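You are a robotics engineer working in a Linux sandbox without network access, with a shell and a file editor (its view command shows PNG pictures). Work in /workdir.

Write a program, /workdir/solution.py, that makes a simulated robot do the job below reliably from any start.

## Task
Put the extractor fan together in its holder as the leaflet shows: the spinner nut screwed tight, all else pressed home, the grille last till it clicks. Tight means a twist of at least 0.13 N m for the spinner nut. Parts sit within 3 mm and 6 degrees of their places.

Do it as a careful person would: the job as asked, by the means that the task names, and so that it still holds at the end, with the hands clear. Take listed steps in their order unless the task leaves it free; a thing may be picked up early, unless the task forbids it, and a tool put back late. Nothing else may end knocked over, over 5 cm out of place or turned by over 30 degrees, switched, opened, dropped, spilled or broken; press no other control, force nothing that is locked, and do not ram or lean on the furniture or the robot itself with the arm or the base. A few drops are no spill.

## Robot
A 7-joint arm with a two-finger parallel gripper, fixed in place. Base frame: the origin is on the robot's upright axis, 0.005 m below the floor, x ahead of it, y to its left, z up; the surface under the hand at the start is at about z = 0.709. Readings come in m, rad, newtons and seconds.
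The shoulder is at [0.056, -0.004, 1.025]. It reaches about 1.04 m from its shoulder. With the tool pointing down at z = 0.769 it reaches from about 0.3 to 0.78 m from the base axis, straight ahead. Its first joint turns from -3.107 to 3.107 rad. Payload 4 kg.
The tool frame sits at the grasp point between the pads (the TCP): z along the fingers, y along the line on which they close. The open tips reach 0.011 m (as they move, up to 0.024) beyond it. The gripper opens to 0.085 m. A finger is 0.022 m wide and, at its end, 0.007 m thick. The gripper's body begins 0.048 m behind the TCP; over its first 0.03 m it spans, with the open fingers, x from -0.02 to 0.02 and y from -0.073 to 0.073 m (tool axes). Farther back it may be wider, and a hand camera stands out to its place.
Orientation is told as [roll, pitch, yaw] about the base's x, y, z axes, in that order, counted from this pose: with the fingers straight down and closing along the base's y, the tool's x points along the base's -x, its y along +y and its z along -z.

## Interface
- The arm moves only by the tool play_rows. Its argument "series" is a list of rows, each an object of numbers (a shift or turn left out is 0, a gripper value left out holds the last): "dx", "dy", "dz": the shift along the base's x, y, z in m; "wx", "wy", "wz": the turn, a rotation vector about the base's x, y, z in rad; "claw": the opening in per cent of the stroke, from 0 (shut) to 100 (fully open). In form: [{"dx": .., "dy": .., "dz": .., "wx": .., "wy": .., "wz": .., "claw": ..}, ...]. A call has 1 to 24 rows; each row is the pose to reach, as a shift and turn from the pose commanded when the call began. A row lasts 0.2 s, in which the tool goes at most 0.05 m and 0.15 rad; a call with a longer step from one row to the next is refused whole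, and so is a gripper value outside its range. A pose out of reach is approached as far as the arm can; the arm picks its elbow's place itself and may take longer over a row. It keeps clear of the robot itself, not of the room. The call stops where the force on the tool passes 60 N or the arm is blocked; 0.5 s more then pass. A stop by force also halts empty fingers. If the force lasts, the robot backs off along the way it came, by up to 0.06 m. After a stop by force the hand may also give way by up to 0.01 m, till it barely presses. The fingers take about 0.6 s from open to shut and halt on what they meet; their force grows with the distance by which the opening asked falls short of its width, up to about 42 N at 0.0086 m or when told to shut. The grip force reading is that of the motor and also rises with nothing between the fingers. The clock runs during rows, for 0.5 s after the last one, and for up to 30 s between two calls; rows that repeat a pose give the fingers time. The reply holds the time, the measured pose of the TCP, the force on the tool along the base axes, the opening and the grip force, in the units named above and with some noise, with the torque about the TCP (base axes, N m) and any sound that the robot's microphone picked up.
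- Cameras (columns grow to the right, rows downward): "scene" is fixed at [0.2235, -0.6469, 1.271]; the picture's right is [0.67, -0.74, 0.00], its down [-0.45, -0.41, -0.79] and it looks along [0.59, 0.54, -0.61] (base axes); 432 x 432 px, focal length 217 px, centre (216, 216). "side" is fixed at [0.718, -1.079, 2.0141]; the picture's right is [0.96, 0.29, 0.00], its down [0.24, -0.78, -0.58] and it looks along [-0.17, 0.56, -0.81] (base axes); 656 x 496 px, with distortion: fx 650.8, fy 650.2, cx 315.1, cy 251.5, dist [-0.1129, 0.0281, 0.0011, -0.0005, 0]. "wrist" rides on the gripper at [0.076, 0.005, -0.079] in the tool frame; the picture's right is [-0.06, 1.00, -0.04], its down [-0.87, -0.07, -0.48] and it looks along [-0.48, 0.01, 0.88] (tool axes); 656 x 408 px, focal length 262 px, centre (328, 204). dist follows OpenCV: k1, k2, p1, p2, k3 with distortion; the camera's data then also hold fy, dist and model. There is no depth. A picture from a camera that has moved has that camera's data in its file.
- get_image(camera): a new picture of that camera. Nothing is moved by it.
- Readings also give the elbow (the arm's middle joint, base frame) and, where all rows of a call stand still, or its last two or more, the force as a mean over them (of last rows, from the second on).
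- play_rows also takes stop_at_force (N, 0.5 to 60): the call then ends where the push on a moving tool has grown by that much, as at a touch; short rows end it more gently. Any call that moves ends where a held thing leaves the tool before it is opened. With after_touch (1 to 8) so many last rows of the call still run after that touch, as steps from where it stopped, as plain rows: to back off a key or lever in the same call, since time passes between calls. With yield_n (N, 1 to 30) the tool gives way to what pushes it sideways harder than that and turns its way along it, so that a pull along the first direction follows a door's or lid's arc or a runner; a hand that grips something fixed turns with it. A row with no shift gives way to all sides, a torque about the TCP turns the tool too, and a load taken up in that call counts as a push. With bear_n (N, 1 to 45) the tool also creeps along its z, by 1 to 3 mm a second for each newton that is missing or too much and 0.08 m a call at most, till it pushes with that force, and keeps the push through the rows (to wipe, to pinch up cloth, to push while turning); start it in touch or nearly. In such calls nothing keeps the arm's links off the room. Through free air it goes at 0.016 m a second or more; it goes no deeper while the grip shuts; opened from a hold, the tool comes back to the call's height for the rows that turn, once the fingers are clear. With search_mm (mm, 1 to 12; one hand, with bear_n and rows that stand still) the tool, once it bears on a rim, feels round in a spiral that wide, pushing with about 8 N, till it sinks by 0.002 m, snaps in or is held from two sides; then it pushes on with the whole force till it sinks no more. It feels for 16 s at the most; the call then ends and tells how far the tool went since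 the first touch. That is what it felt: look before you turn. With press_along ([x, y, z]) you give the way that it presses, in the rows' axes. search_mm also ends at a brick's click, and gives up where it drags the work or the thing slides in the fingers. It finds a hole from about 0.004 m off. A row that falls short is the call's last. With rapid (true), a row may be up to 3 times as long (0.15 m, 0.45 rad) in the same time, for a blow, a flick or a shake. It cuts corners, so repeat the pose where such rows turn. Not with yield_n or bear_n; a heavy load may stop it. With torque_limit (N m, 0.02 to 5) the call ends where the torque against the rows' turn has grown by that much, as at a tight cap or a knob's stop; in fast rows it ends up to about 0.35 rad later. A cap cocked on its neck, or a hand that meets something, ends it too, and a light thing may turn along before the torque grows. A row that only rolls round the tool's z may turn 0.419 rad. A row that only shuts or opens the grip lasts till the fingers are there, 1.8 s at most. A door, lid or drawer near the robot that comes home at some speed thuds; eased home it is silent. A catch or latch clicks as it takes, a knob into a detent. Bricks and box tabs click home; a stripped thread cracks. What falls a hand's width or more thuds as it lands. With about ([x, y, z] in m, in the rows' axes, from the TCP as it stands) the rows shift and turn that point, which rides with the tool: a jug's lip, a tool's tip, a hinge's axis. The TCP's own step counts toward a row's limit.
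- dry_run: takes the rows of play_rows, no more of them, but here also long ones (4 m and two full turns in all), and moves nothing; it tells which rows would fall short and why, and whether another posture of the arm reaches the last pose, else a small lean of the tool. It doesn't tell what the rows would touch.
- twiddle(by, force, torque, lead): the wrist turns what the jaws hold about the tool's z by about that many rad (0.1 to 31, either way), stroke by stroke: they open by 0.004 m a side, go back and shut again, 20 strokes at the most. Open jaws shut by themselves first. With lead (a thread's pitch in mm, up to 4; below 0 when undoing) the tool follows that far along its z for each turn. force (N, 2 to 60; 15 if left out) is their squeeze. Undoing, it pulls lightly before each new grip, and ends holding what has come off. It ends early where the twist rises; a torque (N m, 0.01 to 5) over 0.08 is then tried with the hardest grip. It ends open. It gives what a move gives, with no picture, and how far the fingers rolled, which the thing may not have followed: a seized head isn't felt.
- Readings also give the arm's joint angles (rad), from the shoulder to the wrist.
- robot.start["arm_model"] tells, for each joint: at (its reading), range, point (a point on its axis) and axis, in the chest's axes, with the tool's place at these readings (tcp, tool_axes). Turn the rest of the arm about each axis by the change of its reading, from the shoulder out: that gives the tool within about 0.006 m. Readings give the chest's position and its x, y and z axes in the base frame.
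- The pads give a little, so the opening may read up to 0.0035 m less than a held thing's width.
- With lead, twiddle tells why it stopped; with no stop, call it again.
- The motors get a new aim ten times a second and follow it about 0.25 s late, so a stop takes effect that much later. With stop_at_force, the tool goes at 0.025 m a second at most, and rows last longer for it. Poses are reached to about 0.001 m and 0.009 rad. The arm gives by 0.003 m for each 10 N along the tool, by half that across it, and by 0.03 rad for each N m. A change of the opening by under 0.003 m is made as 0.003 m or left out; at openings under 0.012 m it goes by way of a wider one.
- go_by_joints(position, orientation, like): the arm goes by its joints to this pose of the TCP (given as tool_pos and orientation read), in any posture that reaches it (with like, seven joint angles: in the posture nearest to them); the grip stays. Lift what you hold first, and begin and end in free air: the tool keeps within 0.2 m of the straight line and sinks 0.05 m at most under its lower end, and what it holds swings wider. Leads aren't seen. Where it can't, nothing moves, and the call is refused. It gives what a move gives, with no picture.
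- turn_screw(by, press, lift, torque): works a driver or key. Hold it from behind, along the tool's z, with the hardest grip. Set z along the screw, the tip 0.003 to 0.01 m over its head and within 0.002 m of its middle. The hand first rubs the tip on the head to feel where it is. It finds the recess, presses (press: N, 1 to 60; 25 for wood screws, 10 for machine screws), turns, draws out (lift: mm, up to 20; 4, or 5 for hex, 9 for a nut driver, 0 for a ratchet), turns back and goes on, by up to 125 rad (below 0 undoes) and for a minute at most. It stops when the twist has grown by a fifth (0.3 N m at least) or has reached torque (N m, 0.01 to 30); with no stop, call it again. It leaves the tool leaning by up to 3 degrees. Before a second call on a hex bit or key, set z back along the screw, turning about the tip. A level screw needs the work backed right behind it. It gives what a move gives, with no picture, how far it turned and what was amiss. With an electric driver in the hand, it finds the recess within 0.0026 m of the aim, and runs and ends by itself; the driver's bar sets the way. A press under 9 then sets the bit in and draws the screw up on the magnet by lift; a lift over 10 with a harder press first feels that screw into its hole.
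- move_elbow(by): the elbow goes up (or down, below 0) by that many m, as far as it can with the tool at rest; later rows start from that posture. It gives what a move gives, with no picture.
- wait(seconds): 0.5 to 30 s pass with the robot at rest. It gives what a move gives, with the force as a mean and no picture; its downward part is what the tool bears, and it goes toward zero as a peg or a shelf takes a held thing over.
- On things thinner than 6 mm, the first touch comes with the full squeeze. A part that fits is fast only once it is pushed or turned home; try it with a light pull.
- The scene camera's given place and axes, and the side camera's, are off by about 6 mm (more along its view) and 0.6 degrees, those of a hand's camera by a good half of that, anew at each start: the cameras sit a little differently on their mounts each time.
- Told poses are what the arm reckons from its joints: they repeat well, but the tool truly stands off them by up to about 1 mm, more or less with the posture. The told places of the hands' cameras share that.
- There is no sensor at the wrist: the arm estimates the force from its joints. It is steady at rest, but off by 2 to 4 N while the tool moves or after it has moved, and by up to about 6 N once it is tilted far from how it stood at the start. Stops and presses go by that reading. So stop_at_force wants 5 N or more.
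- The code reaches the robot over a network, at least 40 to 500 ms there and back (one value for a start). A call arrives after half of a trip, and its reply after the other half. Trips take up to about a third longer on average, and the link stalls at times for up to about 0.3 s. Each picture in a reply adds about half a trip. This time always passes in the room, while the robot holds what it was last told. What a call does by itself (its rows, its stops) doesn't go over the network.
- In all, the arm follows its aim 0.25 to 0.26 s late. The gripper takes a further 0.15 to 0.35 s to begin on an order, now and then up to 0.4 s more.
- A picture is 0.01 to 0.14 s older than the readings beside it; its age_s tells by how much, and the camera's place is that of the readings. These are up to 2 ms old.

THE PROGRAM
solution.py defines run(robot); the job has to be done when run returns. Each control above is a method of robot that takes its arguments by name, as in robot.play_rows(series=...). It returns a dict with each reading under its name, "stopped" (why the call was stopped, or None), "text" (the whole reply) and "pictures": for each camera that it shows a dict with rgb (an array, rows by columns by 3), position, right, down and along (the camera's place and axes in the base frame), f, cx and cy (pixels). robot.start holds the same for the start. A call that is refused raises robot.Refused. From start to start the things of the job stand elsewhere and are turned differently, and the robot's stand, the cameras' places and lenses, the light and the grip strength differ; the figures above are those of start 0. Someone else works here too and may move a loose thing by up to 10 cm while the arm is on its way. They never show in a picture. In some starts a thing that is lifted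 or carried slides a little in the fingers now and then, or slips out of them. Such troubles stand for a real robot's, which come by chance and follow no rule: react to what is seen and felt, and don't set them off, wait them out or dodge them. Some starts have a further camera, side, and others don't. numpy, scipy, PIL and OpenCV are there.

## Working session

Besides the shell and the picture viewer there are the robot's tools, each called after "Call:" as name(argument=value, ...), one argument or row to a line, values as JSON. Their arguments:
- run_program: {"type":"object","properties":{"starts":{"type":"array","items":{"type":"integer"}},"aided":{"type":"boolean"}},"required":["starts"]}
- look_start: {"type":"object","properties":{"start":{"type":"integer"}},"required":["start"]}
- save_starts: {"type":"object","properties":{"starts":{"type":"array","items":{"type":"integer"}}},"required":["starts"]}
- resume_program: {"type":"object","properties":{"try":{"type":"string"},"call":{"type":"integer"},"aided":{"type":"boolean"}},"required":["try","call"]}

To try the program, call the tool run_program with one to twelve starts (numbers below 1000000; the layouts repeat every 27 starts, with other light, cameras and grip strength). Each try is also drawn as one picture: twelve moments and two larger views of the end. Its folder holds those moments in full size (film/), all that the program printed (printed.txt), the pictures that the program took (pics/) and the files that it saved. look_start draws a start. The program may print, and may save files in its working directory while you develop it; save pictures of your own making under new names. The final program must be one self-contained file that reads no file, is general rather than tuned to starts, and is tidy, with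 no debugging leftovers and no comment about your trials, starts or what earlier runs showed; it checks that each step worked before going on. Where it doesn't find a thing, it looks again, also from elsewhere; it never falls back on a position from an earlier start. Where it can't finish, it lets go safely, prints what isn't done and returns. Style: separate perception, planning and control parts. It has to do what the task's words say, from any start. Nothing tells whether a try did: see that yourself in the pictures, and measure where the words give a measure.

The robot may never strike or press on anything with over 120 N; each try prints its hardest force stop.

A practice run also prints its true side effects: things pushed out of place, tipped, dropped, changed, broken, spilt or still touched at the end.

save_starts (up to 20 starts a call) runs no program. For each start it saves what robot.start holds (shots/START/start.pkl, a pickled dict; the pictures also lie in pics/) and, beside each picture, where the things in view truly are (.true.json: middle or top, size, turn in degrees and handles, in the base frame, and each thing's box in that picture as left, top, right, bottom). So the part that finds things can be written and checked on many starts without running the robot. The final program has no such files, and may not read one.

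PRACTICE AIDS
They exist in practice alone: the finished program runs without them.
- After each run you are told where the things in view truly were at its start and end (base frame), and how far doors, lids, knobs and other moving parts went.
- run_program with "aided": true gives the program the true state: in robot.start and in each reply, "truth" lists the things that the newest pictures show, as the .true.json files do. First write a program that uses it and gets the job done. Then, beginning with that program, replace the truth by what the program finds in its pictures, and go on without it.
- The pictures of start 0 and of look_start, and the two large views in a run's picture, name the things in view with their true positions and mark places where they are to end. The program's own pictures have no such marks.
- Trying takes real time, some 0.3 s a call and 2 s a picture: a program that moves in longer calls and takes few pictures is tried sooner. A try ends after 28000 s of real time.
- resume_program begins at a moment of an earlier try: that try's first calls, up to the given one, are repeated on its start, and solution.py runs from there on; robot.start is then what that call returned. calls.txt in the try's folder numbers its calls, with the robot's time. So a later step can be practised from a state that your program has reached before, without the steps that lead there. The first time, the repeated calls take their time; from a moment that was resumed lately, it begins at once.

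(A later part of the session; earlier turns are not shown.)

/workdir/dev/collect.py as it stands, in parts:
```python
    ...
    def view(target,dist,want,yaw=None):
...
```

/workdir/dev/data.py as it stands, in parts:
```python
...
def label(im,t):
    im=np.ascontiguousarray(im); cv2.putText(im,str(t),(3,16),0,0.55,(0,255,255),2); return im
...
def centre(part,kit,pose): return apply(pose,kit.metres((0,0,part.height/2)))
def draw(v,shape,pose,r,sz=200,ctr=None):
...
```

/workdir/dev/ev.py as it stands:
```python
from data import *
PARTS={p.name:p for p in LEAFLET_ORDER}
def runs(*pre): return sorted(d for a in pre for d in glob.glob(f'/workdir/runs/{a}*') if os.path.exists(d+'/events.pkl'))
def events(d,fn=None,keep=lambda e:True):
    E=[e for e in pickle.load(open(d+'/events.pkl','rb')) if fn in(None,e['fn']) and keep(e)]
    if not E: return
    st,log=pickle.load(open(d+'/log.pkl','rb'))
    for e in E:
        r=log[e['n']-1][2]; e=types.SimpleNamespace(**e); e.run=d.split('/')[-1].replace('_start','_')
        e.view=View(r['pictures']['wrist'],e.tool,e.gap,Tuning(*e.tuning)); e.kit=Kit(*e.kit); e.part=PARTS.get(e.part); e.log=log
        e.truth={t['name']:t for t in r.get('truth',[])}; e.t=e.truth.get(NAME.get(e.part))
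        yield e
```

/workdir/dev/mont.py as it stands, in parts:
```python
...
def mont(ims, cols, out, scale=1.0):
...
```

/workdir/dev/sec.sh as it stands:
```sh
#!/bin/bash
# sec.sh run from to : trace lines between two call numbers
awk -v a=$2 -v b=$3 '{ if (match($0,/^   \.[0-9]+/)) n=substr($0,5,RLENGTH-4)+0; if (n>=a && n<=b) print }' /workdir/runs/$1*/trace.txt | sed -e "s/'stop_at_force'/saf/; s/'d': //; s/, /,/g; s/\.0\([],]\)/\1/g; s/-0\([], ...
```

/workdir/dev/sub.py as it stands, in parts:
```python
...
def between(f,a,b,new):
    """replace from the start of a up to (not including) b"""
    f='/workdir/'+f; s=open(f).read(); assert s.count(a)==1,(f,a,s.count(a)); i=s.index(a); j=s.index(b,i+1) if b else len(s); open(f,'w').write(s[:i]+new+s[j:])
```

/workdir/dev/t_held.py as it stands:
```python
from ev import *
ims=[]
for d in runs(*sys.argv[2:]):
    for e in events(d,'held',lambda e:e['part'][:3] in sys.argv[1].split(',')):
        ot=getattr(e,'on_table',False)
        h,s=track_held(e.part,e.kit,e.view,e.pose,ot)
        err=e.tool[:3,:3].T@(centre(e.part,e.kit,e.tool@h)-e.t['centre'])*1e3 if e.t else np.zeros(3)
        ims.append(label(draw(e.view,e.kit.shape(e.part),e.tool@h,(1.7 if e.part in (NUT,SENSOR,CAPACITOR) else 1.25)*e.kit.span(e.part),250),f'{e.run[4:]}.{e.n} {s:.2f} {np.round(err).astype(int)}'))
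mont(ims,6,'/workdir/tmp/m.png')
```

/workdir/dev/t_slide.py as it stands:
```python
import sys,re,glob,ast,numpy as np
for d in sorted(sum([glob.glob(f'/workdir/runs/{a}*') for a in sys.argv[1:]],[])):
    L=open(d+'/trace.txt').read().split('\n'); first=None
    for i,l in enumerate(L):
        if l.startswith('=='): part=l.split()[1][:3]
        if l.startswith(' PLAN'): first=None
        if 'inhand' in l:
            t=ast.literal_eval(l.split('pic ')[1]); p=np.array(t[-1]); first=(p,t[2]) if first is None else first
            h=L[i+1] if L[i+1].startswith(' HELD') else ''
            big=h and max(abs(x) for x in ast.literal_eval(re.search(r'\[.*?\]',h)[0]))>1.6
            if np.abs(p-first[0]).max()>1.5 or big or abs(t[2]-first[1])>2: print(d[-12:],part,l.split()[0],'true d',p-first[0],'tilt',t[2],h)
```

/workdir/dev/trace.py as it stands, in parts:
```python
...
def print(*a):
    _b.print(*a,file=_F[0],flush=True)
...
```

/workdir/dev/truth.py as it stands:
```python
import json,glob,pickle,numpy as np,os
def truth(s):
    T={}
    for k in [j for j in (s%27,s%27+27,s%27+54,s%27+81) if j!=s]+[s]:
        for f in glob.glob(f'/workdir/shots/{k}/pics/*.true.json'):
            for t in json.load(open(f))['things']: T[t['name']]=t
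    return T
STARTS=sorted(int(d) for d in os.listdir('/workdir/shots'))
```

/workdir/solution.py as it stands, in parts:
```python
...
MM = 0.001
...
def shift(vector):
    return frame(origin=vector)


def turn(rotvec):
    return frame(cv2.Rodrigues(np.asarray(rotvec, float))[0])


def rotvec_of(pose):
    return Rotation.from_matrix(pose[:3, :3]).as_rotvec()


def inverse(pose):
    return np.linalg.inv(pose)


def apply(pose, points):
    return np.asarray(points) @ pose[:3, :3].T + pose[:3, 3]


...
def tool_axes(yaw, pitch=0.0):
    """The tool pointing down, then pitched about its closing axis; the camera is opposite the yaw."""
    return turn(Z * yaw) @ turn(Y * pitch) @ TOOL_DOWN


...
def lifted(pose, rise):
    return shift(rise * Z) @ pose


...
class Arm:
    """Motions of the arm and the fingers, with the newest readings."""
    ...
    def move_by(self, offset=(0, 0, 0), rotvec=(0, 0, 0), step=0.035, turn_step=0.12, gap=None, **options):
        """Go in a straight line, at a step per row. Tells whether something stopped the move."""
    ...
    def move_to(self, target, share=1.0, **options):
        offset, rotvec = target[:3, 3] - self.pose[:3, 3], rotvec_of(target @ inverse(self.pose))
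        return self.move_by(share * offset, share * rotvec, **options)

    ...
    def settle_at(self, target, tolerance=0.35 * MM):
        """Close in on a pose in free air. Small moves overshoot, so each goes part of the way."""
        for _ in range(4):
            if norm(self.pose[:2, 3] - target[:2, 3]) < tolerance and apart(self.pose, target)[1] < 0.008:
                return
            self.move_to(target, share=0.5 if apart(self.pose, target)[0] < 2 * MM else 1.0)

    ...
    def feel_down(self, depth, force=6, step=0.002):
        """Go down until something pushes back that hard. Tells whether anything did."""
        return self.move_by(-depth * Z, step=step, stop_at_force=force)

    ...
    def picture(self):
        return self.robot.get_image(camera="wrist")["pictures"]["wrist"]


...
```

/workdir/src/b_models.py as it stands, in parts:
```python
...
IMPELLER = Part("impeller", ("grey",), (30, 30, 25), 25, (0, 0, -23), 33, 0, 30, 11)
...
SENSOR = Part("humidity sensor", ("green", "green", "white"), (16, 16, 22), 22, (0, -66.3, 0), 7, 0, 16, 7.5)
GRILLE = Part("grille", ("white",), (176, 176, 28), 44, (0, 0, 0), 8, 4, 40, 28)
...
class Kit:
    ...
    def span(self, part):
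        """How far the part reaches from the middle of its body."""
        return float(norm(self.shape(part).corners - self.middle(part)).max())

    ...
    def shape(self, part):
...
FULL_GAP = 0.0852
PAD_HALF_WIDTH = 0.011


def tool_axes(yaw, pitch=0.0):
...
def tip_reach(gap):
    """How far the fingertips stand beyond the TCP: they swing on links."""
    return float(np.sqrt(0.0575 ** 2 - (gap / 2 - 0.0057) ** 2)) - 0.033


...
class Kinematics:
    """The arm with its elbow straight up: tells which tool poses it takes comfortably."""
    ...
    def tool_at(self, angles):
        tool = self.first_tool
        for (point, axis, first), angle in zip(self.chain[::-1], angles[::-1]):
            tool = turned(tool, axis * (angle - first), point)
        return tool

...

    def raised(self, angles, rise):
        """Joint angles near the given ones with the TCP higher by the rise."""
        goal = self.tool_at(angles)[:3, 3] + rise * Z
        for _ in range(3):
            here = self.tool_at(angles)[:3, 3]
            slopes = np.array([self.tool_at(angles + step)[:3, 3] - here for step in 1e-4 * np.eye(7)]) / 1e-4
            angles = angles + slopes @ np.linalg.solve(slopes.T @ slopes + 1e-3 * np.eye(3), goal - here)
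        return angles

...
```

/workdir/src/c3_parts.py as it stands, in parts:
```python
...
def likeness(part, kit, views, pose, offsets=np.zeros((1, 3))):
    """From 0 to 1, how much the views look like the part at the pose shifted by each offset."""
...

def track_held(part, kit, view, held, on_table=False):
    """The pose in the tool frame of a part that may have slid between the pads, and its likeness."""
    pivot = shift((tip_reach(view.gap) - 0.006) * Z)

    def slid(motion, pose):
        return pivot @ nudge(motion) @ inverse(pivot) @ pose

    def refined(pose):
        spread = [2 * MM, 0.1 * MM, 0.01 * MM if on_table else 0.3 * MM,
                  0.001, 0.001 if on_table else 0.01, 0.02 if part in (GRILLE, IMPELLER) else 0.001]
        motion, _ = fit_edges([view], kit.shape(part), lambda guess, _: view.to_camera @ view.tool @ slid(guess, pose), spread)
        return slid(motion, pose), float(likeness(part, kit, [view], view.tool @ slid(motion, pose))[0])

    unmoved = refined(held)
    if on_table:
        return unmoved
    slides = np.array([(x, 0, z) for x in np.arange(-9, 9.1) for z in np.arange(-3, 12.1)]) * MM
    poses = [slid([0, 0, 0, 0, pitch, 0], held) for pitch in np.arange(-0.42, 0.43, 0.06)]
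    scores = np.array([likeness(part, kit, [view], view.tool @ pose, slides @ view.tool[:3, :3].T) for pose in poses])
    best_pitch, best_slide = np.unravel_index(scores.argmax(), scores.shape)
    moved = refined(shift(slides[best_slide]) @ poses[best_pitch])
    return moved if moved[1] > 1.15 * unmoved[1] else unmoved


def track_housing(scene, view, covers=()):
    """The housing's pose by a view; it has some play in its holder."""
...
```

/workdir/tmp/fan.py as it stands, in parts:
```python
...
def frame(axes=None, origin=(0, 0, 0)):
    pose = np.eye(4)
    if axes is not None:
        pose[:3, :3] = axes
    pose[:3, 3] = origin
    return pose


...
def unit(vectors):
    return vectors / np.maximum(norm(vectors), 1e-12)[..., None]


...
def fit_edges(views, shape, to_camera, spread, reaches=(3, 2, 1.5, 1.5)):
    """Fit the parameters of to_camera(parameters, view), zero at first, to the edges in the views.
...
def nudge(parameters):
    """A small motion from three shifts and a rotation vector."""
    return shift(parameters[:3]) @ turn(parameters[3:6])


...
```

View /workdir/tmp/m.png

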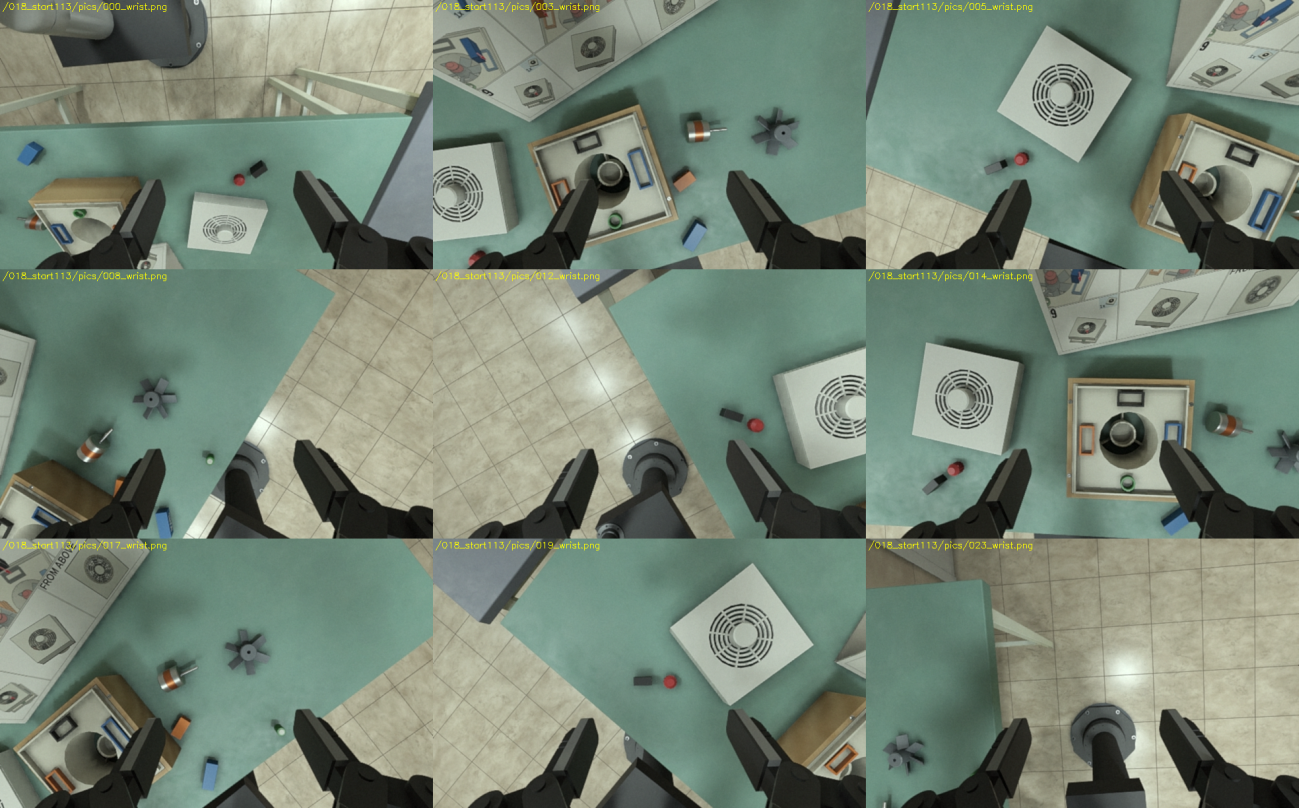

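```bash
cd /workdir && grep -E "search_mm|HOUSE|inhand" runs/018_start116/trace.txt | awk '/\.184 /,/\.47[0-9] /' | sed -e "s/play.*'d': \[0.0, 0.0, 0.0\]}//" | cut -c1-130 | head -40; dev/sec.sh 018_start116 468 486; python3 - <<'E'
import sys; sys.path.insert(0,'/workdir/dev')
from truth import truth
T=truth(116); print(T['timer module']['size'],T['fan housing']['size'],T['front grille']['size'])
E
```

```text
   .184 pic ([0.666, -0.146, 0.771], -92.0, 0, 'inhand', [1.0, 0.0, 23.0])
 HOUSE d [-0.2, 0.4] 0.21
   .191  t632 [663.3, -144.8, 762.6] [0.01, 0.02, 3.12] F [0.0, -1.0, 2.0] g14.4 row 2: it sank and bears again, or is held from t
   .194 pic ([0.666, -0.145, 0.771], -91.0, 0, 'inhand', [0.0, -0.0, 23.0])
 HOUSE d [-0.5, 0.1] -0.12
   .201  t659 [665.4, -146.7, 761.8] [-0.01, -0.01, 3.12] F [-1.0, 6.0, 10.0] g14.4 
   .207 pic ([0.665, -0.145, 0.771], -91.0, 1, 'inhand', [0.0, -0.0, 24.0])
 HOUSE d [0.3, -0.7] -0.07
   .210  t686 [665.5, -146.3, 761.9] [-0.0, -0.01, 3.13] F [-0.0, 1.0, 7.0] g14.4 
   .215 pic ([0.543, -0.263, 0.727], -91.0, 1, 'inhand', [1.0, -0.0, 24.0])
   .231 pic ([0.543, -0.263, 0.672], -92.0, 0, 'inhand', [1.0, 0.0, 23.0])
   .234 pic ([0.665, -0.146, 0.77], -91.0, 0, 'inhand', [0.0, 0.0, 23.0])
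 HOUSE d [-0.4, -0.1] 0.01
   .241  t749 [665.3, -147.1, 760.7] [-0.02, -0.01, 3.13] F [-5.0, 10.0, 8.0] g14.4 
   .249 pic ([0.665, -0.145, 0.771], -91.0, 0, 'inhand', [0.0, -1.0, 22.0])
 HOUSE d [1.0, -0.1] 0.02
   .255  t781 [665.2, -146.2, 760.7] [0.0, -0.0, -3.13] F [-2.0, 2.0, 7.0] g14.4 
   .260 pic ([0.666, -0.145, 0.771], -91.0, 1, 'inhand', [0.0, -1.0, 23.0])
 HOUSE d [-1.0, 0.0] 0.04
   .265  t808 [664.1, -146.4, 760.8] [-0.0, -0.01, 3.11] F [0.0, 2.0, 8.0] g14.4 
   .270 pic ([0.543, -0.263, 0.726], -121.0, 1, 'inhand', [1.0, -0.0, 24.0])
   .286 pic ([0.543, -0.264, 0.672], -121.0, 0, 'inhand', [1.0, -0.0, 23.0])
   .289 pic ([0.665, -0.145, 0.771], -91.0, 0, 'inhand', [0.0, -1.0, 23.0])
 HOUSE d [-0.1, -0.1] -0.01
   .296  t873 [664.3, -146.4, 761.6] [-0.0, 0.0, 3.13] F [2.0, -0.0, 8.0] g14.4 
   .301 pic ([0.665, -0.146, 0.771], -91.0, 0, 'inhand', [0.0, -0.0, 23.0])
 HOUSE d [-0.0, -0.0] 0.01
   .304  t898 [665.6, -146.9, 761.7] [-0.02, -0.01, 3.12] F [-4.0, 9.0, 10.0] g14.4 
   .312 pic ([0.665, -0.146, 0.771], -91.0, 0, 'inhand', [1.0, -0.0, 23.0])
 HOUSE d [1.1, 0.0] -0.05
   .319  t921 [665.6, -144.6, 763.1] [0.01, -0.02, 3.12] F [-1.0, -2.0, 2.0] g14.4 row 2: it sank and bears again, or is held from
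   .323 pic ([0.543, -0.263, 0.727], -121.0, 1, 'inhand', [1.0, -1.0, 24.0])
   .339 pic ([0.543, -0.262, 0.672], -122.0, 0, 'inhand', [-0.0, -1.0, 23.0])
   .342 pic ([0.666, -0.146, 0.771], -91.0, 0, 'inhand', [0.0, 0.0, 22.0])
 HOUSE d [-1.1, 1.0] 0.06
   .349  t985 [664.1, -146.4, 761.3] [-0.0, 0.01, 3.12] F [2.0, 3.0, 8.0] g14.4 
   .354 pic ([0.665, -0.145, 0.771], -91.0, 0, 'inhand', [-1.0, -0.0, 23.0])
 HOUSE d [0.0, -0.8] -0.06
   .361  t1014 [665.7, -146.7, 761.2] [-0.01, -0.0, 3.14] F [-0.0, 6.0, 6.0] g14.4 
   .365 pic ([0.665, -0.146, 0.77], -91.0, 1, 'inhand', [0.0, -0.0, 23.0])
.468 play {[0.5,0.5,1.8]} t1256 [663.7,-146.7,762.4] [-0.01,-0.01,3.13] F [2,5,3] g14.4 
.469 play {[0.4,0.6,1.4]} t1258 [660.6,-151.1,762] [0,-0.01,3.13] F [0,0,1] g14.4 
.470 play {[0,0,15]} t1259 [661.3,-151.5,777.2] [0,-0.01,3.13] F [0,-1,0] g14.4 
.471 go_b  t1260 [664.6,-146,794] [0,-0.02,3.12] F [0,-2,0] g14.4 
.472 pic ([0.665,-0.146,0.771],-91,1,'inhand',[1,0,23])
HELD d [0,0,0] [0,0.2,0] s0.76
HOUSE d [-0.4,-0.3] -0.0
.473 play {[-0.2,-0.2,-28]} t1262 [664.4,-146.1,766.4] [0,-0.01,3.12] F [0,0,2] g14.4 
HOME [664.4,-146.2,755.6] mouth 6.5
.474 play {saf: 7,[0,0,-11.5]} t1264 [665.3,-146.1,760.6] [0,-0.01,3.12] F [-2,0,2] g14.4 row 6: F
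.475 play {'bear_n': 12,'search_mm': 4,'press_along': [0,0,-1],[0,0,0]} t1282 [665.1,-145.8,759.6] [0,-0.01,3.14] F [-8,-1,10] g14.4 
.476 play {[-1.1,-0.2,2.8]} t1282 [665.1,-145.8,759.6] [0,-0.01,3.14] F [-5,-1,6] g14.4 
.477 play {[-0.6,-0.2,1.4]} t1283 [665.1,-145.8,759.7] [0,-0.01,3.14] F [-3,-1,3] g14.4 
.478 play {saf: 46,[0,0,-36.3]} t1288 [664.9,-145.8,760] [0,0,3.14] F [-3,-1,4] g14.4 row 20: F
.479 play {[0,0,0]} t1290 [664.8,-145.8,759.6] [0,0,3.14] F [0,0,0] g20.8 
.480 play {[0,0,29.8]} t1291 [666,-143.8,788.5] [0,0,3.14] F [1,-1,0] g20.8 
PRESS timer module tcp expected 766.0
.481 play {[0,0,0]} t1293 [666.2,-143.8,788.5] [0,0,3.14] F [1,0,0] g0.0 
.482 go_b  t1294 [664.4,-146.3,789] [0,0,3.12] F [0,0,1] g0.0 
.483 play {[0,0.1,-11]} t1295 [663.9,-146,777.4] [0,0,3.12] F [0,-1,2] g0.0 
.484 play {saf: 6,[0,0,-20]} t1297 [664.2,-146.1,773.2] [0,0,3.12] F [0,2,2] g0.0 row 6: F
.485 play {saf: 46,[0,0,-39.4]} t1303 [669.3,-146.5,766] [0,0.01,3.12] F [-3,0,3] g0.0 row 24: F heard: snap
.486 play {[0,0,23.8]} t1304 [669.3,-146.6,788] [0,0.01,3.12] F [0,-1,0] g0.0 
== terminal block call 486 cpu 42
[0.015, 0.049, 0.02] [0.162, 0.162, 0.067] [0.16, 0.16, 0.041]
```

```bash
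cd /workdir
python3 dev/t_ins.py tim,ter,cap,hum,gri 018 | grep -v "tim 018_116" | cut -c1-78
```

```text
cap 018_110   first -0.4 -0.1  0.1 |                       | end -0.6  0.3  0.
cap 018_114   first -4.2 -1.0  8.8 | search -6.5 30.1 -8.8 | end -5.2 31.1-11.
cap 018_115   first -0.3 -0.2  0.3 |                       | end -0.4 -1.4  0.
cap 018_116   first -0.4 -0.1  0.4 |                       | end -0.1 -0.7  0.
cap 018_117   first -0.7  0.2  5.9 | search  0.2  1.5  0.2 | end  0.2  0.8  0.
cap 018_118   first -0.5  0.3  6.5 | search  0.8  1.1  0.6 | end -0.3  1.3  0.
cap 018_119   first -0.0  0.7  4.9 | search -0.9 -0.6 -0.3 | end -0.9  0.8 -0.
cap 018_121   first -0.5 -0.2  6.1 | search -0.3 -0.7  0.5 | end -0.4 -1.0  0.
cap 018_122   first  0.0  0.0 -0.2 |                       | end -0.2 -1.0 -0.
gri 018_110   first  0.1 -0.0  1.7 |                       | end -0.7 -0.2  0.
gri 018_115   first  0.5  0.7  8.5 | search -1.1 -0.1  2.2 | end -0.3 -0.7  1.
gri 018_117   first  0.2  0.2  7.7 | search  0.9  1.9  7.5 | end -6.4  0.3 10.
gri 018_117   first  0.2  0.5 10.7 | search  6.7  0.4  3.2 | end  7.5  0.1  2.
gri 018_117   first  1.1  0.2 10.0 | search  0.1  0.8 10.4 | end -2.3  0.5 13.
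gri 018_118   first  0.2 -0.4  2.3 |                       | end  0.5 -0.3  1.
gri 018_119   first  0.1 -0.1  3.0 |                       | end -0.2 -0.1  2.
gri 018_121   first  0.2  1.0  9.4 | search -1.1 -0.4  1.3 | end -1.1 -0.4  1.
gri 018_122   first  0.5  0.2  2.6 |                       | end  0.9  0.2  0.
hum 018_110   first  0.3 -0.3  7.1 | search -0.4 -0.3  0.3 | end -0.1  0.0  0.
hum 018_115   first -0.6  0.1  5.2 | search -2.6  0.6  0.2 | end -2.1  0.3  0.
hum 018_116   first  0.1 -0.2 -1.8 |                       | end  1.6 -0.2 -2.
hum 018_117   first  0.1  0.2  4.9 | search -0.2  0.8  0.1 | end -0.1 -0.1  0.
hum 018_118   first  0.5 -0.5  6.7 | search  0.3 -1.3  1.3 | end -0.8 -0.9  0.
hum 018_119   first  0.3  0.7  5.8 | search -1.0 -0.1 -0.2 | end -0.6  0.2 -0.
hum 018_121   first  0.5 -0.3  2.1 |                       | end -0.3 -0.2  0.
hum 018_122   first  0.0  0.1  5.5 | search -0.7  0.7  1.6 | end -0.6  0.7 -1.
ter 018_110   first -0.2  0.1  1.3 |                       | end -0.5  0.3  0.
ter 018_114   first  0.4 -0.0  5.8 | search -1.9  1.2  1.1 | end -1.0  0.4 -0.
ter 018_115   first  0.7  0.2  6.4 | search -2.0  0.5  1.2 | end -1.1 -0.2  0.
ter 018_116   first  0.1 -0.3  1.3 |                       | end -0.4 -0.1  0.
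ter 018_117   first  0.4  0.3  5.7 | search -1.6  0.8  1.0 | end -0.7  0.2 -0.
ter 018_118   first  0.1 -0.1  6.7 | search -0.6 -0.9  0.0 | end -0.6 -0.9  0.
ter 018_119   first -0.2  0.1  5.2 | search -1.3  0.9  1.1 | end -1.2  0.8 -0.
ter 018_121   first -0.3  0.4  6.4 | search -1.8 -0.2  0.4 | end -1.8 -0.2  0.
ter 018_122   first  0.7  0.1  6.4 | search -1.7 -0.5  0.1 | end -1.7 -0.5  0.
tim 018_110   first -0.2  0.2  4.4 |                       | end  0.4 -0.3 -0.
tim 018_114   first -0.7 -0.0  2.9 |                       | end -0.7  0.1 -0.
tim 018_115   first  0.4 -0.2  1.4 |                       | end -0.3 -0.4  0.
tim 018_117   first  0.3  0.2  1.1 |                       | end  0.3  0.1  0.
tim 018_118   first -0.3 -0.0  0.3 |                       | end -0.3 -0.0  0.
tim 018_119   first  0.6  0.1  4.0 |                       | end  0.8  0.8  3.
tim 018_121   first  0.4  0.3  6.2 | search  0.4  0.3  0.4 | end  0.4  0.3  0.
tim 018_122   first -0.3  0.4  6.2 | search -1.5 -0.1  0.3 | end -1.5 -0.1  0.
```

```bash
cd /workdir && cat > dev/exp4.py <<'E'

def _r(x,k=1,n=1): return np.round(np.asarray(x,float)*k,n).tolist()
def run(robot):
    robot.start['pictures']=robot.get_image(camera='wrist')['pictures']
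    arm=Arm(robot); home=shift([.6658,-.1453,.7557])@tool_axes(3.12)
    for dyaw in (0,.015,-.015):
      for dx in (-2,-1,0,1,2):
        out=[]
        for dy in (-.7,0,.7):
            t=lifted(home@shift([dx*MM,dy*MM,0])@turn(-Z*dyaw),.0095)
            arm.move_to(t); arm.feel_down(.009,7)
            out.append((_r(apply(inverse(home),arm.pose[:3,3])*[1,1,-1],1e3),_r(rotvec_of(arm.pose@inverse(home))[2],57.3)))
            arm.move_by((t[2,3]-arm.pose[2,3])*Z)
        print(dyaw,dx,str(out).replace(' ',''))
E
cat src/*.py dev/exp4.py > solution.py; grep -c . runs/018_start116/calls.txt; grep -c REFUSED runs/018_start116/trace.txt
```

```text
807
0
```

Call:
resume_program(
  try="018_start116",
  call=189,
)

```text
start 116: the program ran to its end; ended at 798 s after 136 calls; force stops 0; side effects: ut fan timer is still touched; picture: runs/019_start116/film.png
truly, at the start (base frame, m): capacitor middle [0.606, -0.206, 0.672], turned 135.0 degrees; humidity sensor middle [0.509, 0.155, 0.672], turned -170.0 degrees; fan motor middle [0.548, -0.22, 0.68], turned 99.0 degrees; impeller middle [0.686, -0.369, 0.673], turned -170.0 degrees; spinner nut middle [0.598, 0.393, 0.67], turned 74.0 degrees; timer module middle [0.599, -0.365, 0.669], turned -23.0 degrees; terminal block middle [0.532, -0.358, 0.669], turned -63.0 degrees; front grille middle [0.64, 0.248, 0.682], turned -44.0 degrees
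truly, at the end (base frame, m): capacitor middle [0.606, -0.206, 0.672], turned 135.0 degrees; humidity sensor middle [0.509, 0.155, 0.672], turned -170.0 degrees; fan motor middle [0.667, -0.086, 0.699], turned -146.0 degrees; impeller middle [0.667, -0.086, 0.712], turned -159.0 degrees; spinner nut middle [0.667, -0.086, 0.733], turned 101.0 degrees; timer module middle [0.667, -0.144, 0.741], turned -92.0 degrees; terminal block middle [0.532, -0.358, 0.669], turned -63.0 degrees; front grille middle [0.64, 0.248, 0.682], turned -44.0 degrees; fan housing middle [0.667, -0.086, 0.696], turned -91.0 degrees; leaflet middle [0.906, -0.117, 0.776], turned -77.0 degrees
0 -2 [([-1.0,-0.3,7.4],-0.1),([-1.6,-0.1,7.1],0.3),([-1.5,0.7,7.3],-0.2)]
0 -1 [([-0.2,-1.1,6.6],-0.2),([-0.5,0.5,7.4],0.3),([-0.6,0.5,7.5],-0.2)]
0 0 [([1.3,-0.2,6.3],-0.1),([-0.6,-0.1,7.6],-0.1),([-0.6,0.4,7.6],-0.1)]
0 1 [([2.5,-1.5,6.5],0.5),([1.8,-0.0,6.4],-0.1),([-0.5,0.4,7.7],-0.1)]
0 2 [([1.7,-1.2,6.6],-0.1),([2.6,-0.3,6.7],-0.1),([2.1,0.7,6.2],-0.1)]
0.015 -2 [([-1.2,0.0,7.5],1.0),([-1.0,0.6,7.4],0.9),([-1.0,0.3,7.2],0.9)]
0.015 -1 [([0.2,0.3,6.4],1.0),([-0.8,-0.1,7.4],0.5),([-0.9,0.5,7.3],1.0)]
0.015 0 [([-0.7,-0.2,7.1],1.0),([-0.8,-0.2,7.5],0.5),([-0.6,0.8,7.5],1.0)]
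0.015 1 [([1.7,-0.1,6.5],0.6),([1.8,0.1,6.2],0.9),([-0.6,0.9,7.5],0.9)]
0.015 2 [([2.1,-0.1,6.1],0.6),([3.0,0.0,6.5],0.6),([2.6,1.0,6.3],1.1)]
-0.015 -2 [([-1.8,0.0,7.3],-0.7),([-1.7,0.6,7.4],-0.7),([-1.7,0.9,7.3],-0.7)]
-0.015 -1 [([-0.0,-0.9,6.5],-0.9),([-0.7,0.2,7.3],-0.9),([-0.9,0.6,7.2],-0.9)]
-0.015 0 [([-0.6,0.3,7.6],-0.9),([-0.7,0.3,7.5],-1.4),([-1.0,0.3,7.8],-0.7)]
-0.015 1 [([-0.4,0.2,7.5],-0.9),([-0.5,0.1,7.9],-0.7),([1.5,0.8,6.2],-1.3)]
-0.015 2 [([2.5,-0.6,6.3],-0.7),([3.5,0.7,6.4],-0.9),([-0.2,0.3,7.3],-0.9)]
```

```bash
cd /workdir && cat > dev/exp4.py <<'E'

def _r(x,k=1,n=1): return np.round(np.asarray(x,float)*k,n).tolist()
def run(robot):
    robot.start['pictures']=robot.get_image(camera='wrist')['pictures']
    arm=Arm(robot); home=shift([.6658,-.1453,.7557])@tool_axes(3.12)
    def show(t): print(t,_r(apply(inverse(home),arm.pose[:3,3])*[1,1,-1],1e3),_r(rotvec_of(arm.pose@inverse(home)),57.3),_r(arm.force,1,0),_r(arm.joints,1,3),arm.sounds)
    for dx in (0,1):
        arm.move_to(lifted(home@shift([dx*MM,0,0]),.016)); show('up')
        for k in range(6): arm.move_by(-.002*Z); show(k)
        arm.picture()
    for k in range(3): arm.move_by(-.003*Z); show(k)
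    arm.picture()
E
cat src/*.py dev/exp4.py > solution.py
```

```text
(no output)
```

Call:
resume_program(
  try="018_start116",
  call=189,
)

```text
start 116: the program ran to its end; ended at 641 s after 21 calls; force stops 0; side effects: ut fan timer is still touched; picture: runs/020_start116/film.png
truly, at the start (base frame, m): capacitor middle [0.606, -0.206, 0.672], turned 135.0 degrees; humidity sensor middle [0.509, 0.155, 0.672], turned -170.0 degrees; fan motor middle [0.548, -0.22, 0.68], turned 99.0 degrees; impeller middle [0.686, -0.369, 0.673], turned -170.0 degrees; spinner nut middle [0.598, 0.393, 0.67], turned 74.0 degrees; timer module middle [0.599, -0.365, 0.669], turned -23.0 degrees; terminal block middle [0.532, -0.358, 0.669], turned -63.0 degrees; front grille middle [0.64, 0.248, 0.682], turned -44.0 degrees
truly, at the end (base frame, m): capacitor middle [0.606, -0.206, 0.672], turned 135.0 degrees; humidity sensor middle [0.509, 0.155, 0.672], turned -170.0 degrees; fan motor middle [0.667, -0.086, 0.699], turned -146.0 degrees; impeller middle [0.667, -0.086, 0.712], turned -158.0 degrees; spinner nut middle [0.667, -0.086, 0.733], turned 101.0 degrees; timer module middle [0.672, -0.146, 0.738], turned -91.0 degrees; terminal block middle [0.532, -0.358, 0.669], turned -63.0 degrees; front grille middle [0.64, 0.248, 0.682], turned -44.0 degrees; fan housing middle [0.667, -0.086, 0.696], turned -91.0 degrees; leaflet middle [0.906, -0.117, 0.776], turned -77.0 degrees
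up [-0.3, 0.1, 15.5] [-0.2, 0.1, -0.1] [-0.0, 0.0, 1.0] [-0.234, 1.012, 0.005, 1.119, 0.0, 1.012, 0.213] []
0 [-0.1, 0.4, 14.0] [-0.2, 0.1, -0.1] [-0.0, 1.0, 1.0] [-0.234, 1.016, 0.003, 1.119, 0.0, 1.009, 0.215] []
1 [0.2, 0.6, 11.6] [-0.2, 0.1, -0.1] [-0.0, 0.0, 0.0] [-0.234, 1.018, 0.003, 1.121, 0.0, 1.005, 0.215] []
2 [0.0, 0.7, 10.1] [-0.2, 0.1, -0.1] [-1.0, -1.0, 1.0] [-0.234, 1.021, 0.003, 1.121, 0.0, 1.002, 0.215] []
3 [0.2, 0.4, 8.2] [-0.2, 0.1, -0.1] [1.0, -1.0, 1.0] [-0.234, 1.023, 0.003, 1.121, 0.0, 0.998, 0.215] []
4 [-0.5, 0.2, 7.8] [-0.2, 0.1, -0.1] [-2.0, -1.0, 2.0] [-0.234, 1.023, 0.003, 1.122, 0.0, 0.997, 0.215] []
5 [-0.4, 0.2, 7.5] [-0.2, 0.1, -0.1] [-4.0, -2.0, 4.0] [-0.234, 1.025, 0.005, 1.122, 0.0, 0.997, 0.213] []
up [2.0, 0.3, 12.5] [-0.0, -0.3, 0.5] [2.0, -0.0, -1.0] [-0.239, 1.016, 0.0, 1.121, -0.002, 0.998, 0.225] []
0 [2.0, 0.1, 11.1] [-0.0, -0.3, 0.5] [1.0, -0.0, -1.0] [-0.239, 1.018, 0.0, 1.122, -0.002, 0.997, 0.223] []
1 [1.9, 0.1, 8.2] [-0.0, -0.3, 0.3] [-0.0, 1.0, -0.0] [-0.239, 1.023, 0.0, 1.122, -0.002, 0.993, 0.223] []
2 [1.7, 0.2, 6.3] [-0.0, -0.3, 0.5] [1.0, 0.0, 0.0] [-0.239, 1.025, 0.0, 1.124, -0.002, 0.988, 0.223] []
3 [2.1, 0.3, 6.2] [-0.0, -0.5, 0.5] [1.0, -1.0, 3.0] [-0.239, 1.025, -0.002, 1.126, -0.002, 0.983, 0.225] []
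4 [2.4, 0.1, 6.2] [-0.0, -0.6, 0.3] [-2.0, 0.0, 6.0] [-0.239, 1.023, -0.002, 1.127, -0.002, 0.981, 0.223] []
5 [2.4, 0.1, 6.1] [-0.0, -0.8, 0.5] [-2.0, 1.0, 7.0] [-0.239, 1.021, -0.002, 1.133, -0.002, 0.974, 0.225] []
0 [3.4, 0.3, 6.1] [-0.0, -1.0, 0.5] [-4.0, 0.0, 11.0] [-0.241, 1.023, -0.003, 1.133, -0.003, 0.97, 0.227] []
1 [4.3, 0.6, 6.1] [0.1, -1.3, 0.5] [-5.0, -1.0, 14.0] [-0.243, 1.021, -0.003, 1.136, -0.003, 0.963, 0.227] []
2 [4.7, 0.5, 6.0] [0.1, -1.4, 0.5] [-7.0, -1.0, 19.0] [-0.243, 1.021, -0.005, 1.136, -0.003, 0.962, 0.229] []
```

```bash
cd /workdir && python3 - <<'E'
import sys; sys.path.insert(0,'dev'); from sub import *
sub('src/b_models.py','''    def raised(self''','''    def jacobian(self, angles):
        """For each joint, the TCP's shift and turn per radian."""
        here = self.tool_at(angles)
        nudged = (self.tool_at(angles + step) for step in 1e-4 * np.eye(7))
        return np.array([[*(pose - here)[:3, 3], *rotvec_of(pose @ inverse(here))] for pose in nudged]) / 1e-4

    def give(self, angles, force):
        """The shift and turn by which the springy joints let the TCP lag behind its aim under a force."""
        jacobian = self.jacobian(angles)
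        return (jacobian[:, :3] @ force / JOINT_STIFFNESS) @ jacobian

    def raised(self''')
sub('src/b_models.py','''            here = self.tool_at(angles)[:3, 3]
            slopes = np.array([self.tool_at(angles + step)[:3, 3] - here for step in 1e-4 * np.eye(7)]) / 1e-4
            angles = angles + slopes @ np.linalg.solve(slopes.T @ slopes + 1e-3 * np.eye(3), goal - here)''','''            slopes, lack = self.jacobian(angles)[:, :3], goal - self.tool_at(angles)[:3, 3]
            angles = angles + slopes @ np.linalg.solve(slopes.T @ slopes + 1e-3 * np.eye(3), lack)''')
sub('src/b_models.py','''PAD_HALF_WIDTH = 0.011
''','''PAD_HALF_WIDTH = 0.011
JOINT_STIFFNESS = np.array([650, 650, 650, 650, 300, 300, 300])     # N m per radian
''')
E
cat > dev/exp4.py <<'E'

def _r(x,k=1,n=1): return np.round(np.asarray(x,float)*k,n).tolist()
def run(robot):
    robot.start['pictures']=robot.get_image(camera='wrist')['pictures']
    arm=Arm(robot); home=shift([.6658,-.1453,.7557])@tool_axes(3.12)
    def show(t): print(t,_r(apply(inverse(home),arm.pose[:3,3])*[1,1,-1],1e3),_r(rotvec_of(arm.pose@inverse(home)),57.3),_r(arm.force,1,0),arm.sounds,(arm.stopped or '')[:20])
    for dx,n in ((3,3),(-.7,7)):
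        arm.move_to(lifted(home@shift([dx*MM,.5*MM,0]),.012)); arm.settle_at(lifted(home@shift([dx*MM,.5*MM,0]),.012)); show('up')
        arm.feel_down(.01); show('touch')
        g=arm.kinematics.give(arm.joints,-7*Z); print(_r(g,1e3))
        for k in range(n): arm.move_by(g[:3],g[3:],step=.003); show(k)
        arm.move_by(-n*g[:3],-n*g[3:],step=.005); show('back')
E
cat src/*.py dev/exp4.py > solution.py
```

```text
(no output)
```

Call:
resume_program(
  try="018_start116",
  call=189,
)

```text
start 116: the program ran to its end; ended at 646 s after 18 calls; force stops 0; side effects: ut fan timer is still touched; picture: runs/021_start116/film.png
truly, at the start (base frame, m): capacitor middle [0.606, -0.206, 0.672], turned 135.0 degrees; humidity sensor middle [0.509, 0.155, 0.672], turned -170.0 degrees; fan motor middle [0.548, -0.22, 0.68], turned 99.0 degrees; impeller middle [0.686, -0.369, 0.673], turned -170.0 degrees; spinner nut middle [0.598, 0.393, 0.67], turned 74.0 degrees; timer module middle [0.599, -0.365, 0.669], turned -23.0 degrees; terminal block middle [0.532, -0.358, 0.669], turned -63.0 degrees; front grille middle [0.64, 0.248, 0.682], turned -44.0 degrees
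truly, at the end (base frame, m): capacitor middle [0.606, -0.206, 0.672], turned 135.0 degrees; humidity sensor middle [0.509, 0.155, 0.672], turned -170.0 degrees; fan motor middle [0.667, -0.087, 0.702], turned -146.0 degrees; impeller middle [0.667, -0.086, 0.716], turned -158.0 degrees; spinner nut middle [0.667, -0.086, 0.736], turned 101.0 degrees; timer module middle [0.665, -0.146, 0.738], turned -91.0 degrees; terminal block middle [0.532, -0.358, 0.669], turned -63.0 degrees; front grille middle [0.64, 0.248, 0.682], turned -44.0 degrees; fan housing middle [0.667, -0.087, 0.699], turned -91.0 degrees; leaflet middle [0.906, -0.117, 0.776], turned -77.0 degrees
up [3.2, 0.6, 12.2] [-0.2, 0.1, -0.1] [0.0, 0.0, 0.0] [] 
touch [4.1, 0.7, 6.6] [-0.2, -0.3, -0.1] [-2.0, -0.0, 1.0] [] stopped in row 5: th
[-3.1, 0.7, -5.0, 2.2, 9.4, -0.1]
0 [2.2, 0.6, 6.3] [-0.0, -0.3, -0.1] [1.0, -0.0, 6.0] [] 
1 [2.0, 0.6, 6.3] [-0.1, -0.5, -0.1] [3.0, -1.0, 12.0] [] 
2 [1.7, 0.5, 6.2] [-0.0, -0.6, -0.2] [2.0, -2.0, 17.0] [] 
back [2.9, 0.9, 6.5] [-0.1, 0.0, 0.3] [-0.0, 0.0, 0.0] [] 
up [-0.6, 0.8, 12.0] [-0.1, 0.0, -0.2] [-0.0, 0.0, -1.0] [] 
touch [-0.7, 0.3, 7.5] [-0.1, 0.0, -0.2] [-1.0, -1.0, 1.0] [] stopped in row 5: th
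[-3.1, 0.7, -4.9, 2.2, 9.3, -0.1]
0 [-0.9, 0.4, 6.6] [0.1, 0.2, -0.2] [1.0, -1.0, 6.0] [] 
1 [-1.6, 0.4, 5.9] [0.2, 0.1, -0.2] [4.0, -0.0, 10.0] [] 
2 [-1.6, 0.3, 5.5] [0.2, 0.2, -0.1] [7.0, -1.0, 14.0] [] 
3 [-1.6, 0.4, 5.2] [0.2, 0.4, -0.1] [9.0, -2.0, 21.0] [] 
4 [-1.6, -0.1, 3.6] [0.0, 0.4, -0.0] [14.0, -4.0, 22.0] [] 
5 [-1.8, 0.2, 0.2] [0.1, 0.3, 0.1] [15.0, -4.0, 23.0] ['snap'] 
6 [-1.8, 0.2, 0.2] [0.2, 0.2, 0.1] [18.0, -5.0, 27.0] ['snap'] 
back [-1.0, 0.4, 5.7] [0.1, 0.3, 0.2] [-0.0, 1.0, -4.0] ['snap']
```

```bash
cd /workdir
python3 - <<'E'
import sys; sys.path.insert(0,'dev'); from sub import *
between('src/c3_parts.py','def track_held(','def track_housing(','''def track_held(part, kit, view, held, on_table=False):
    """The pose in the tool frame of a part between the pads. Once lifted, it mostly slides downwards."""
    down = unit(-view.tool[2, :3] * [1, 0, 1])
    pads = frame(np.c_[np.cross(Y, down), Y, down], (tip_reach(view.gap) - 0.006) * Z)
    twist = 0.02 if part in (GRILLE, IMPELLER) else 0.001

    def slid(motion, pose):
        return pads @ nudge(motion) @ inverse(pads) @ pose

    def refined(pose, spread):
        motion, support = fit_edges([view], kit.shape(part), lambda guess, _: view.to_camera @ view.tool @ slid(guess, pose), spread)
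        return slid(motion, pose), support

    if on_table:
        return refined(held, [(0.3 if part is GRILLE else 2) * MM, 0.1 * MM, 0.01 * MM, 0.001, 0.001, twist])
    slides = np.array([(x, 0, z) for x in np.arange(-6, 6.1) for z in np.arange(-4, 12.1, 0.5)]) * MM
    pitches = np.arange(-0.42, 0.43, 0.06)
    poses = [slid([0, 0, 0, 0, pitch, 0], held) for pitch in pitches]
    offsets = slides @ pads[:3, :3].T
    scores = np.array([likeness(part, kit, [view], view.tool @ pose, offsets @ view.tool[:3, :3].T) for pose in poses])
    oddness = np.minimum(np.abs(slides) / (2 * MM), 1) @ (0.6, 0, 0.1) + 0.3 * np.minimum(np.abs(pitches) / 0.1, 1)[:, None]
    best_pitch, best_slide = np.unravel_index((scores / (1 + oddness)).argmax(), scores.shape)
    return refined(shift(offsets[best_slide]) @ poses[best_pitch], [0.1 * MM, 0.1 * MM, MM, 0.001, 0.005, twist])


''')
E
cat > dev/t_held2.py <<'E'
from ev import *
import collections
rng=np.random.default_rng(0); R=collections.defaultdict(list); ims=[]
for d in runs(*sys.argv[1:]):
    prev=None
    for e in events(d,'held'):
        if e.n>480 and '116' in e.run and e.part is not SENSOR or 200<e.n<480 and '116' in e.run: continue
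        if getattr(e,'on_table',False):
            prev=e.n,track_held(e.part,e.kit,e.view,e.pose,True)[0]
            if e.t: R[e.part.name[:3],'table'].append(e.tool[:3,:3].T@(centre(e.part,e.kit,e.tool@prev[1])-e.t['centre'])*1e3)
            continue
        mount=prev and e.n-prev[0]<9; held=prev[1] if mount else e.pose; prev=None
        if not e.t: continue
        for tag,s in (('still',0),('slid',rng.uniform(1.5,6))):
            down=unit(-e.tool[2,:3]*[1,0,1])
            h,sc=track_held(e.part,e.kit,e.view,shift(-s*MM*down)@held)
            err=e.tool[:3,:3].T@(centre(e.part,e.kit,e.tool@h)-e.t['centre'])*1e3; ang=np.degrees(rotvec_of(h@inverse(held))[1])
            if mount: R[e.part.name[:3],tag].append(err)
            if np.abs(err).max()>2.3 or abs(ang)>2.5:
                print(e.run,e.n,e.part.name,tag,'%.1f'%s,np.round(err,1),'%.1f sup %.2f'%(ang,sc),bool(mount))
                ims.append(label(draw(e.view,e.kit.shape(e.part),e.tool@h,1.3*e.kit.span(e.part),300),f'{e.run[4:]}.{e.n} {tag}'))
for k in sorted(R): print(k,len(R[k]),np.round(np.median(R[k],0),1),np.round(np.std(R[k],0),1))
if ims: mont(ims[:20],5,'/workdir/tmp/m.png')
E
cd dev; export OMP_NUM_THREADS=1 OPENBLAS_NUM_THREADS=1; time python3 t_held2.py 017 018
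```

```text
017_109 50 motor still 0.0 [-2.9 -0.4  1.9] -0.3 sup 0.62 False
017_109 50 motor slid 5.4 [-2.9 -0.4  1.9] -0.3 sup 0.63 False
017_112 284 capacitor slid 3.9 [-0.7  0.1 -8.5] 0.0 sup 0.57 True
017_128 245 capacitor still 0.0 [-0.1 -0.4 -2.8] 0.0 sup 0.61 True
017_128 245 capacitor slid 3.3 [-0.1 -0.4 -2.8] 0.0 sup 0.61 True
018_114 315 capacitor still 0.0 [-0.5  0.3  2.1] 10.3 sup 0.38 True
018_114 315 capacitor slid 5.8 [-1.8  0.3  4. ] 10.3 sup 0.32 True
018_115 274 capacitor slid 3.4 [-0.4 -0.2 -3.1] -0.0 sup 0.52 True
018_117 341 grille still 0.0 [ 4.9  0.6 -0.2] -3.3 sup 0.45 False
018_117 341 grille slid 5.7 [ 5.2  0.6 -0.3] -3.3 sup 0.39 False
018_117 351 grille still 0.0 [ 5.2  0.5 -1. ] -3.3 sup 0.47 False
018_117 351 grille slid 1.7 [ 5.3  0.5 -1. ] -3.3 sup 0.45 False
018_118 52 motor still 0.0 [-2.3 -0.1  1.8] -0.4 sup 0.76 False
018_118 52 motor slid 4.8 [-2.3 -0.1  1.9] -0.4 sup 0.76 False
018_119 54 motor still 0.0 [-2.8 -0.   3.1] -0.1 sup 0.58 False
018_119 54 motor slid 3.4 [-2.8 -0.   3.1] -0.1 sup 0.59 False
018_119 117 spinner nut still 0.0 [-2.4  0.1  0.1] -0.1 sup 0.73 True
018_119 117 spinner nut slid 2.7 [-2.4  0.1  0. ] -0.1 sup 0.73 True
018_121 52 motor slid 3.4 [ 2.4 -0.5 -1.8] 0.0 sup 0.52 False
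('cap', 'slid') 12 [-0.4 -0.1  0.5] [0.6 0.4 3.1]
('cap', 'still') 12 [-0.4 -0.1  0.8] [0.4 0.4 1.2]
('cap', 'table') 12 [-0.7  0.   0.2] [0.5 0.5 0.3]
('gri', 'slid') 10 [-0.   0.2 -0.9] [0.6 0.5 0.6]
('gri', 'still') 10 [-0.   0.2 -0.9] [0.6 0.5 0.6]
('gri', 'table') 10 [ 0.4 -0.1  0.4] [0.8 0.5 0.4]
('hum', 'slid') 12 [-0.4  0.1  0.1] [0.9 0.4 0.5]
('hum', 'still') 12 [-0.3  0.1  0.1] [0.9 0.4 0.5]
('hum', 'table') 12 [-0.7  0.2  0.3] [0.7 0.4 0.4]
('imp', 'slid') 13 [-0.8 -0.1  0.1] [0.5 0.4 0.6]
('imp', 'still') 13 [-0.8 -0.1  0.1] [0.5 0.4 0.5]
('imp', 'table') 14 [-0.8  0.   0.4] [0.4 0.5 0.4]
('mot', 'slid') 14 [-0.1  0.2 -0.1] [0.7 0.5 0.8]
('mot', 'still') 14 [-0.   0.2  0.2] [0.7 0.5 0.7]
('mot', 'table') 14 [0.  0.1 0.5] [0.7 0.5 0.4]
('spi', 'slid') 13 [-0.9 -0.1  0. ] [1.  0.4 0.7]
('spi', 'still') 13 [-0.9 -0.1  0.1] [1.  0.4 0.7]
('spi', 'table') 13 [-0.8  0.   0.5] [0.9 0.5 0.3]
('ter', 'slid') 12 [-0.6  0.  -0.1] [0.6 0.5 1. ]
('ter', 'still') 12 [-0.6  0.  -0.1] [0.6 0.5 0.9]
('ter', 'table') 12 [-0.4  0.   0.2] [0.6 0.4 0.3]
('tim', 'slid') 14 [-0.3  0.1 -0.3] [0.7 0.4 1.1]
('tim', 'still') 14 [-0.3  0.1  0.7] [0.7 0.4 0.9]
('tim', 'table') 16 [-0.3  0.   0.3] [0.6 0.4 0.4]
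real	0m42.478s
user	0m41.016s
sys	0m0.940s
```

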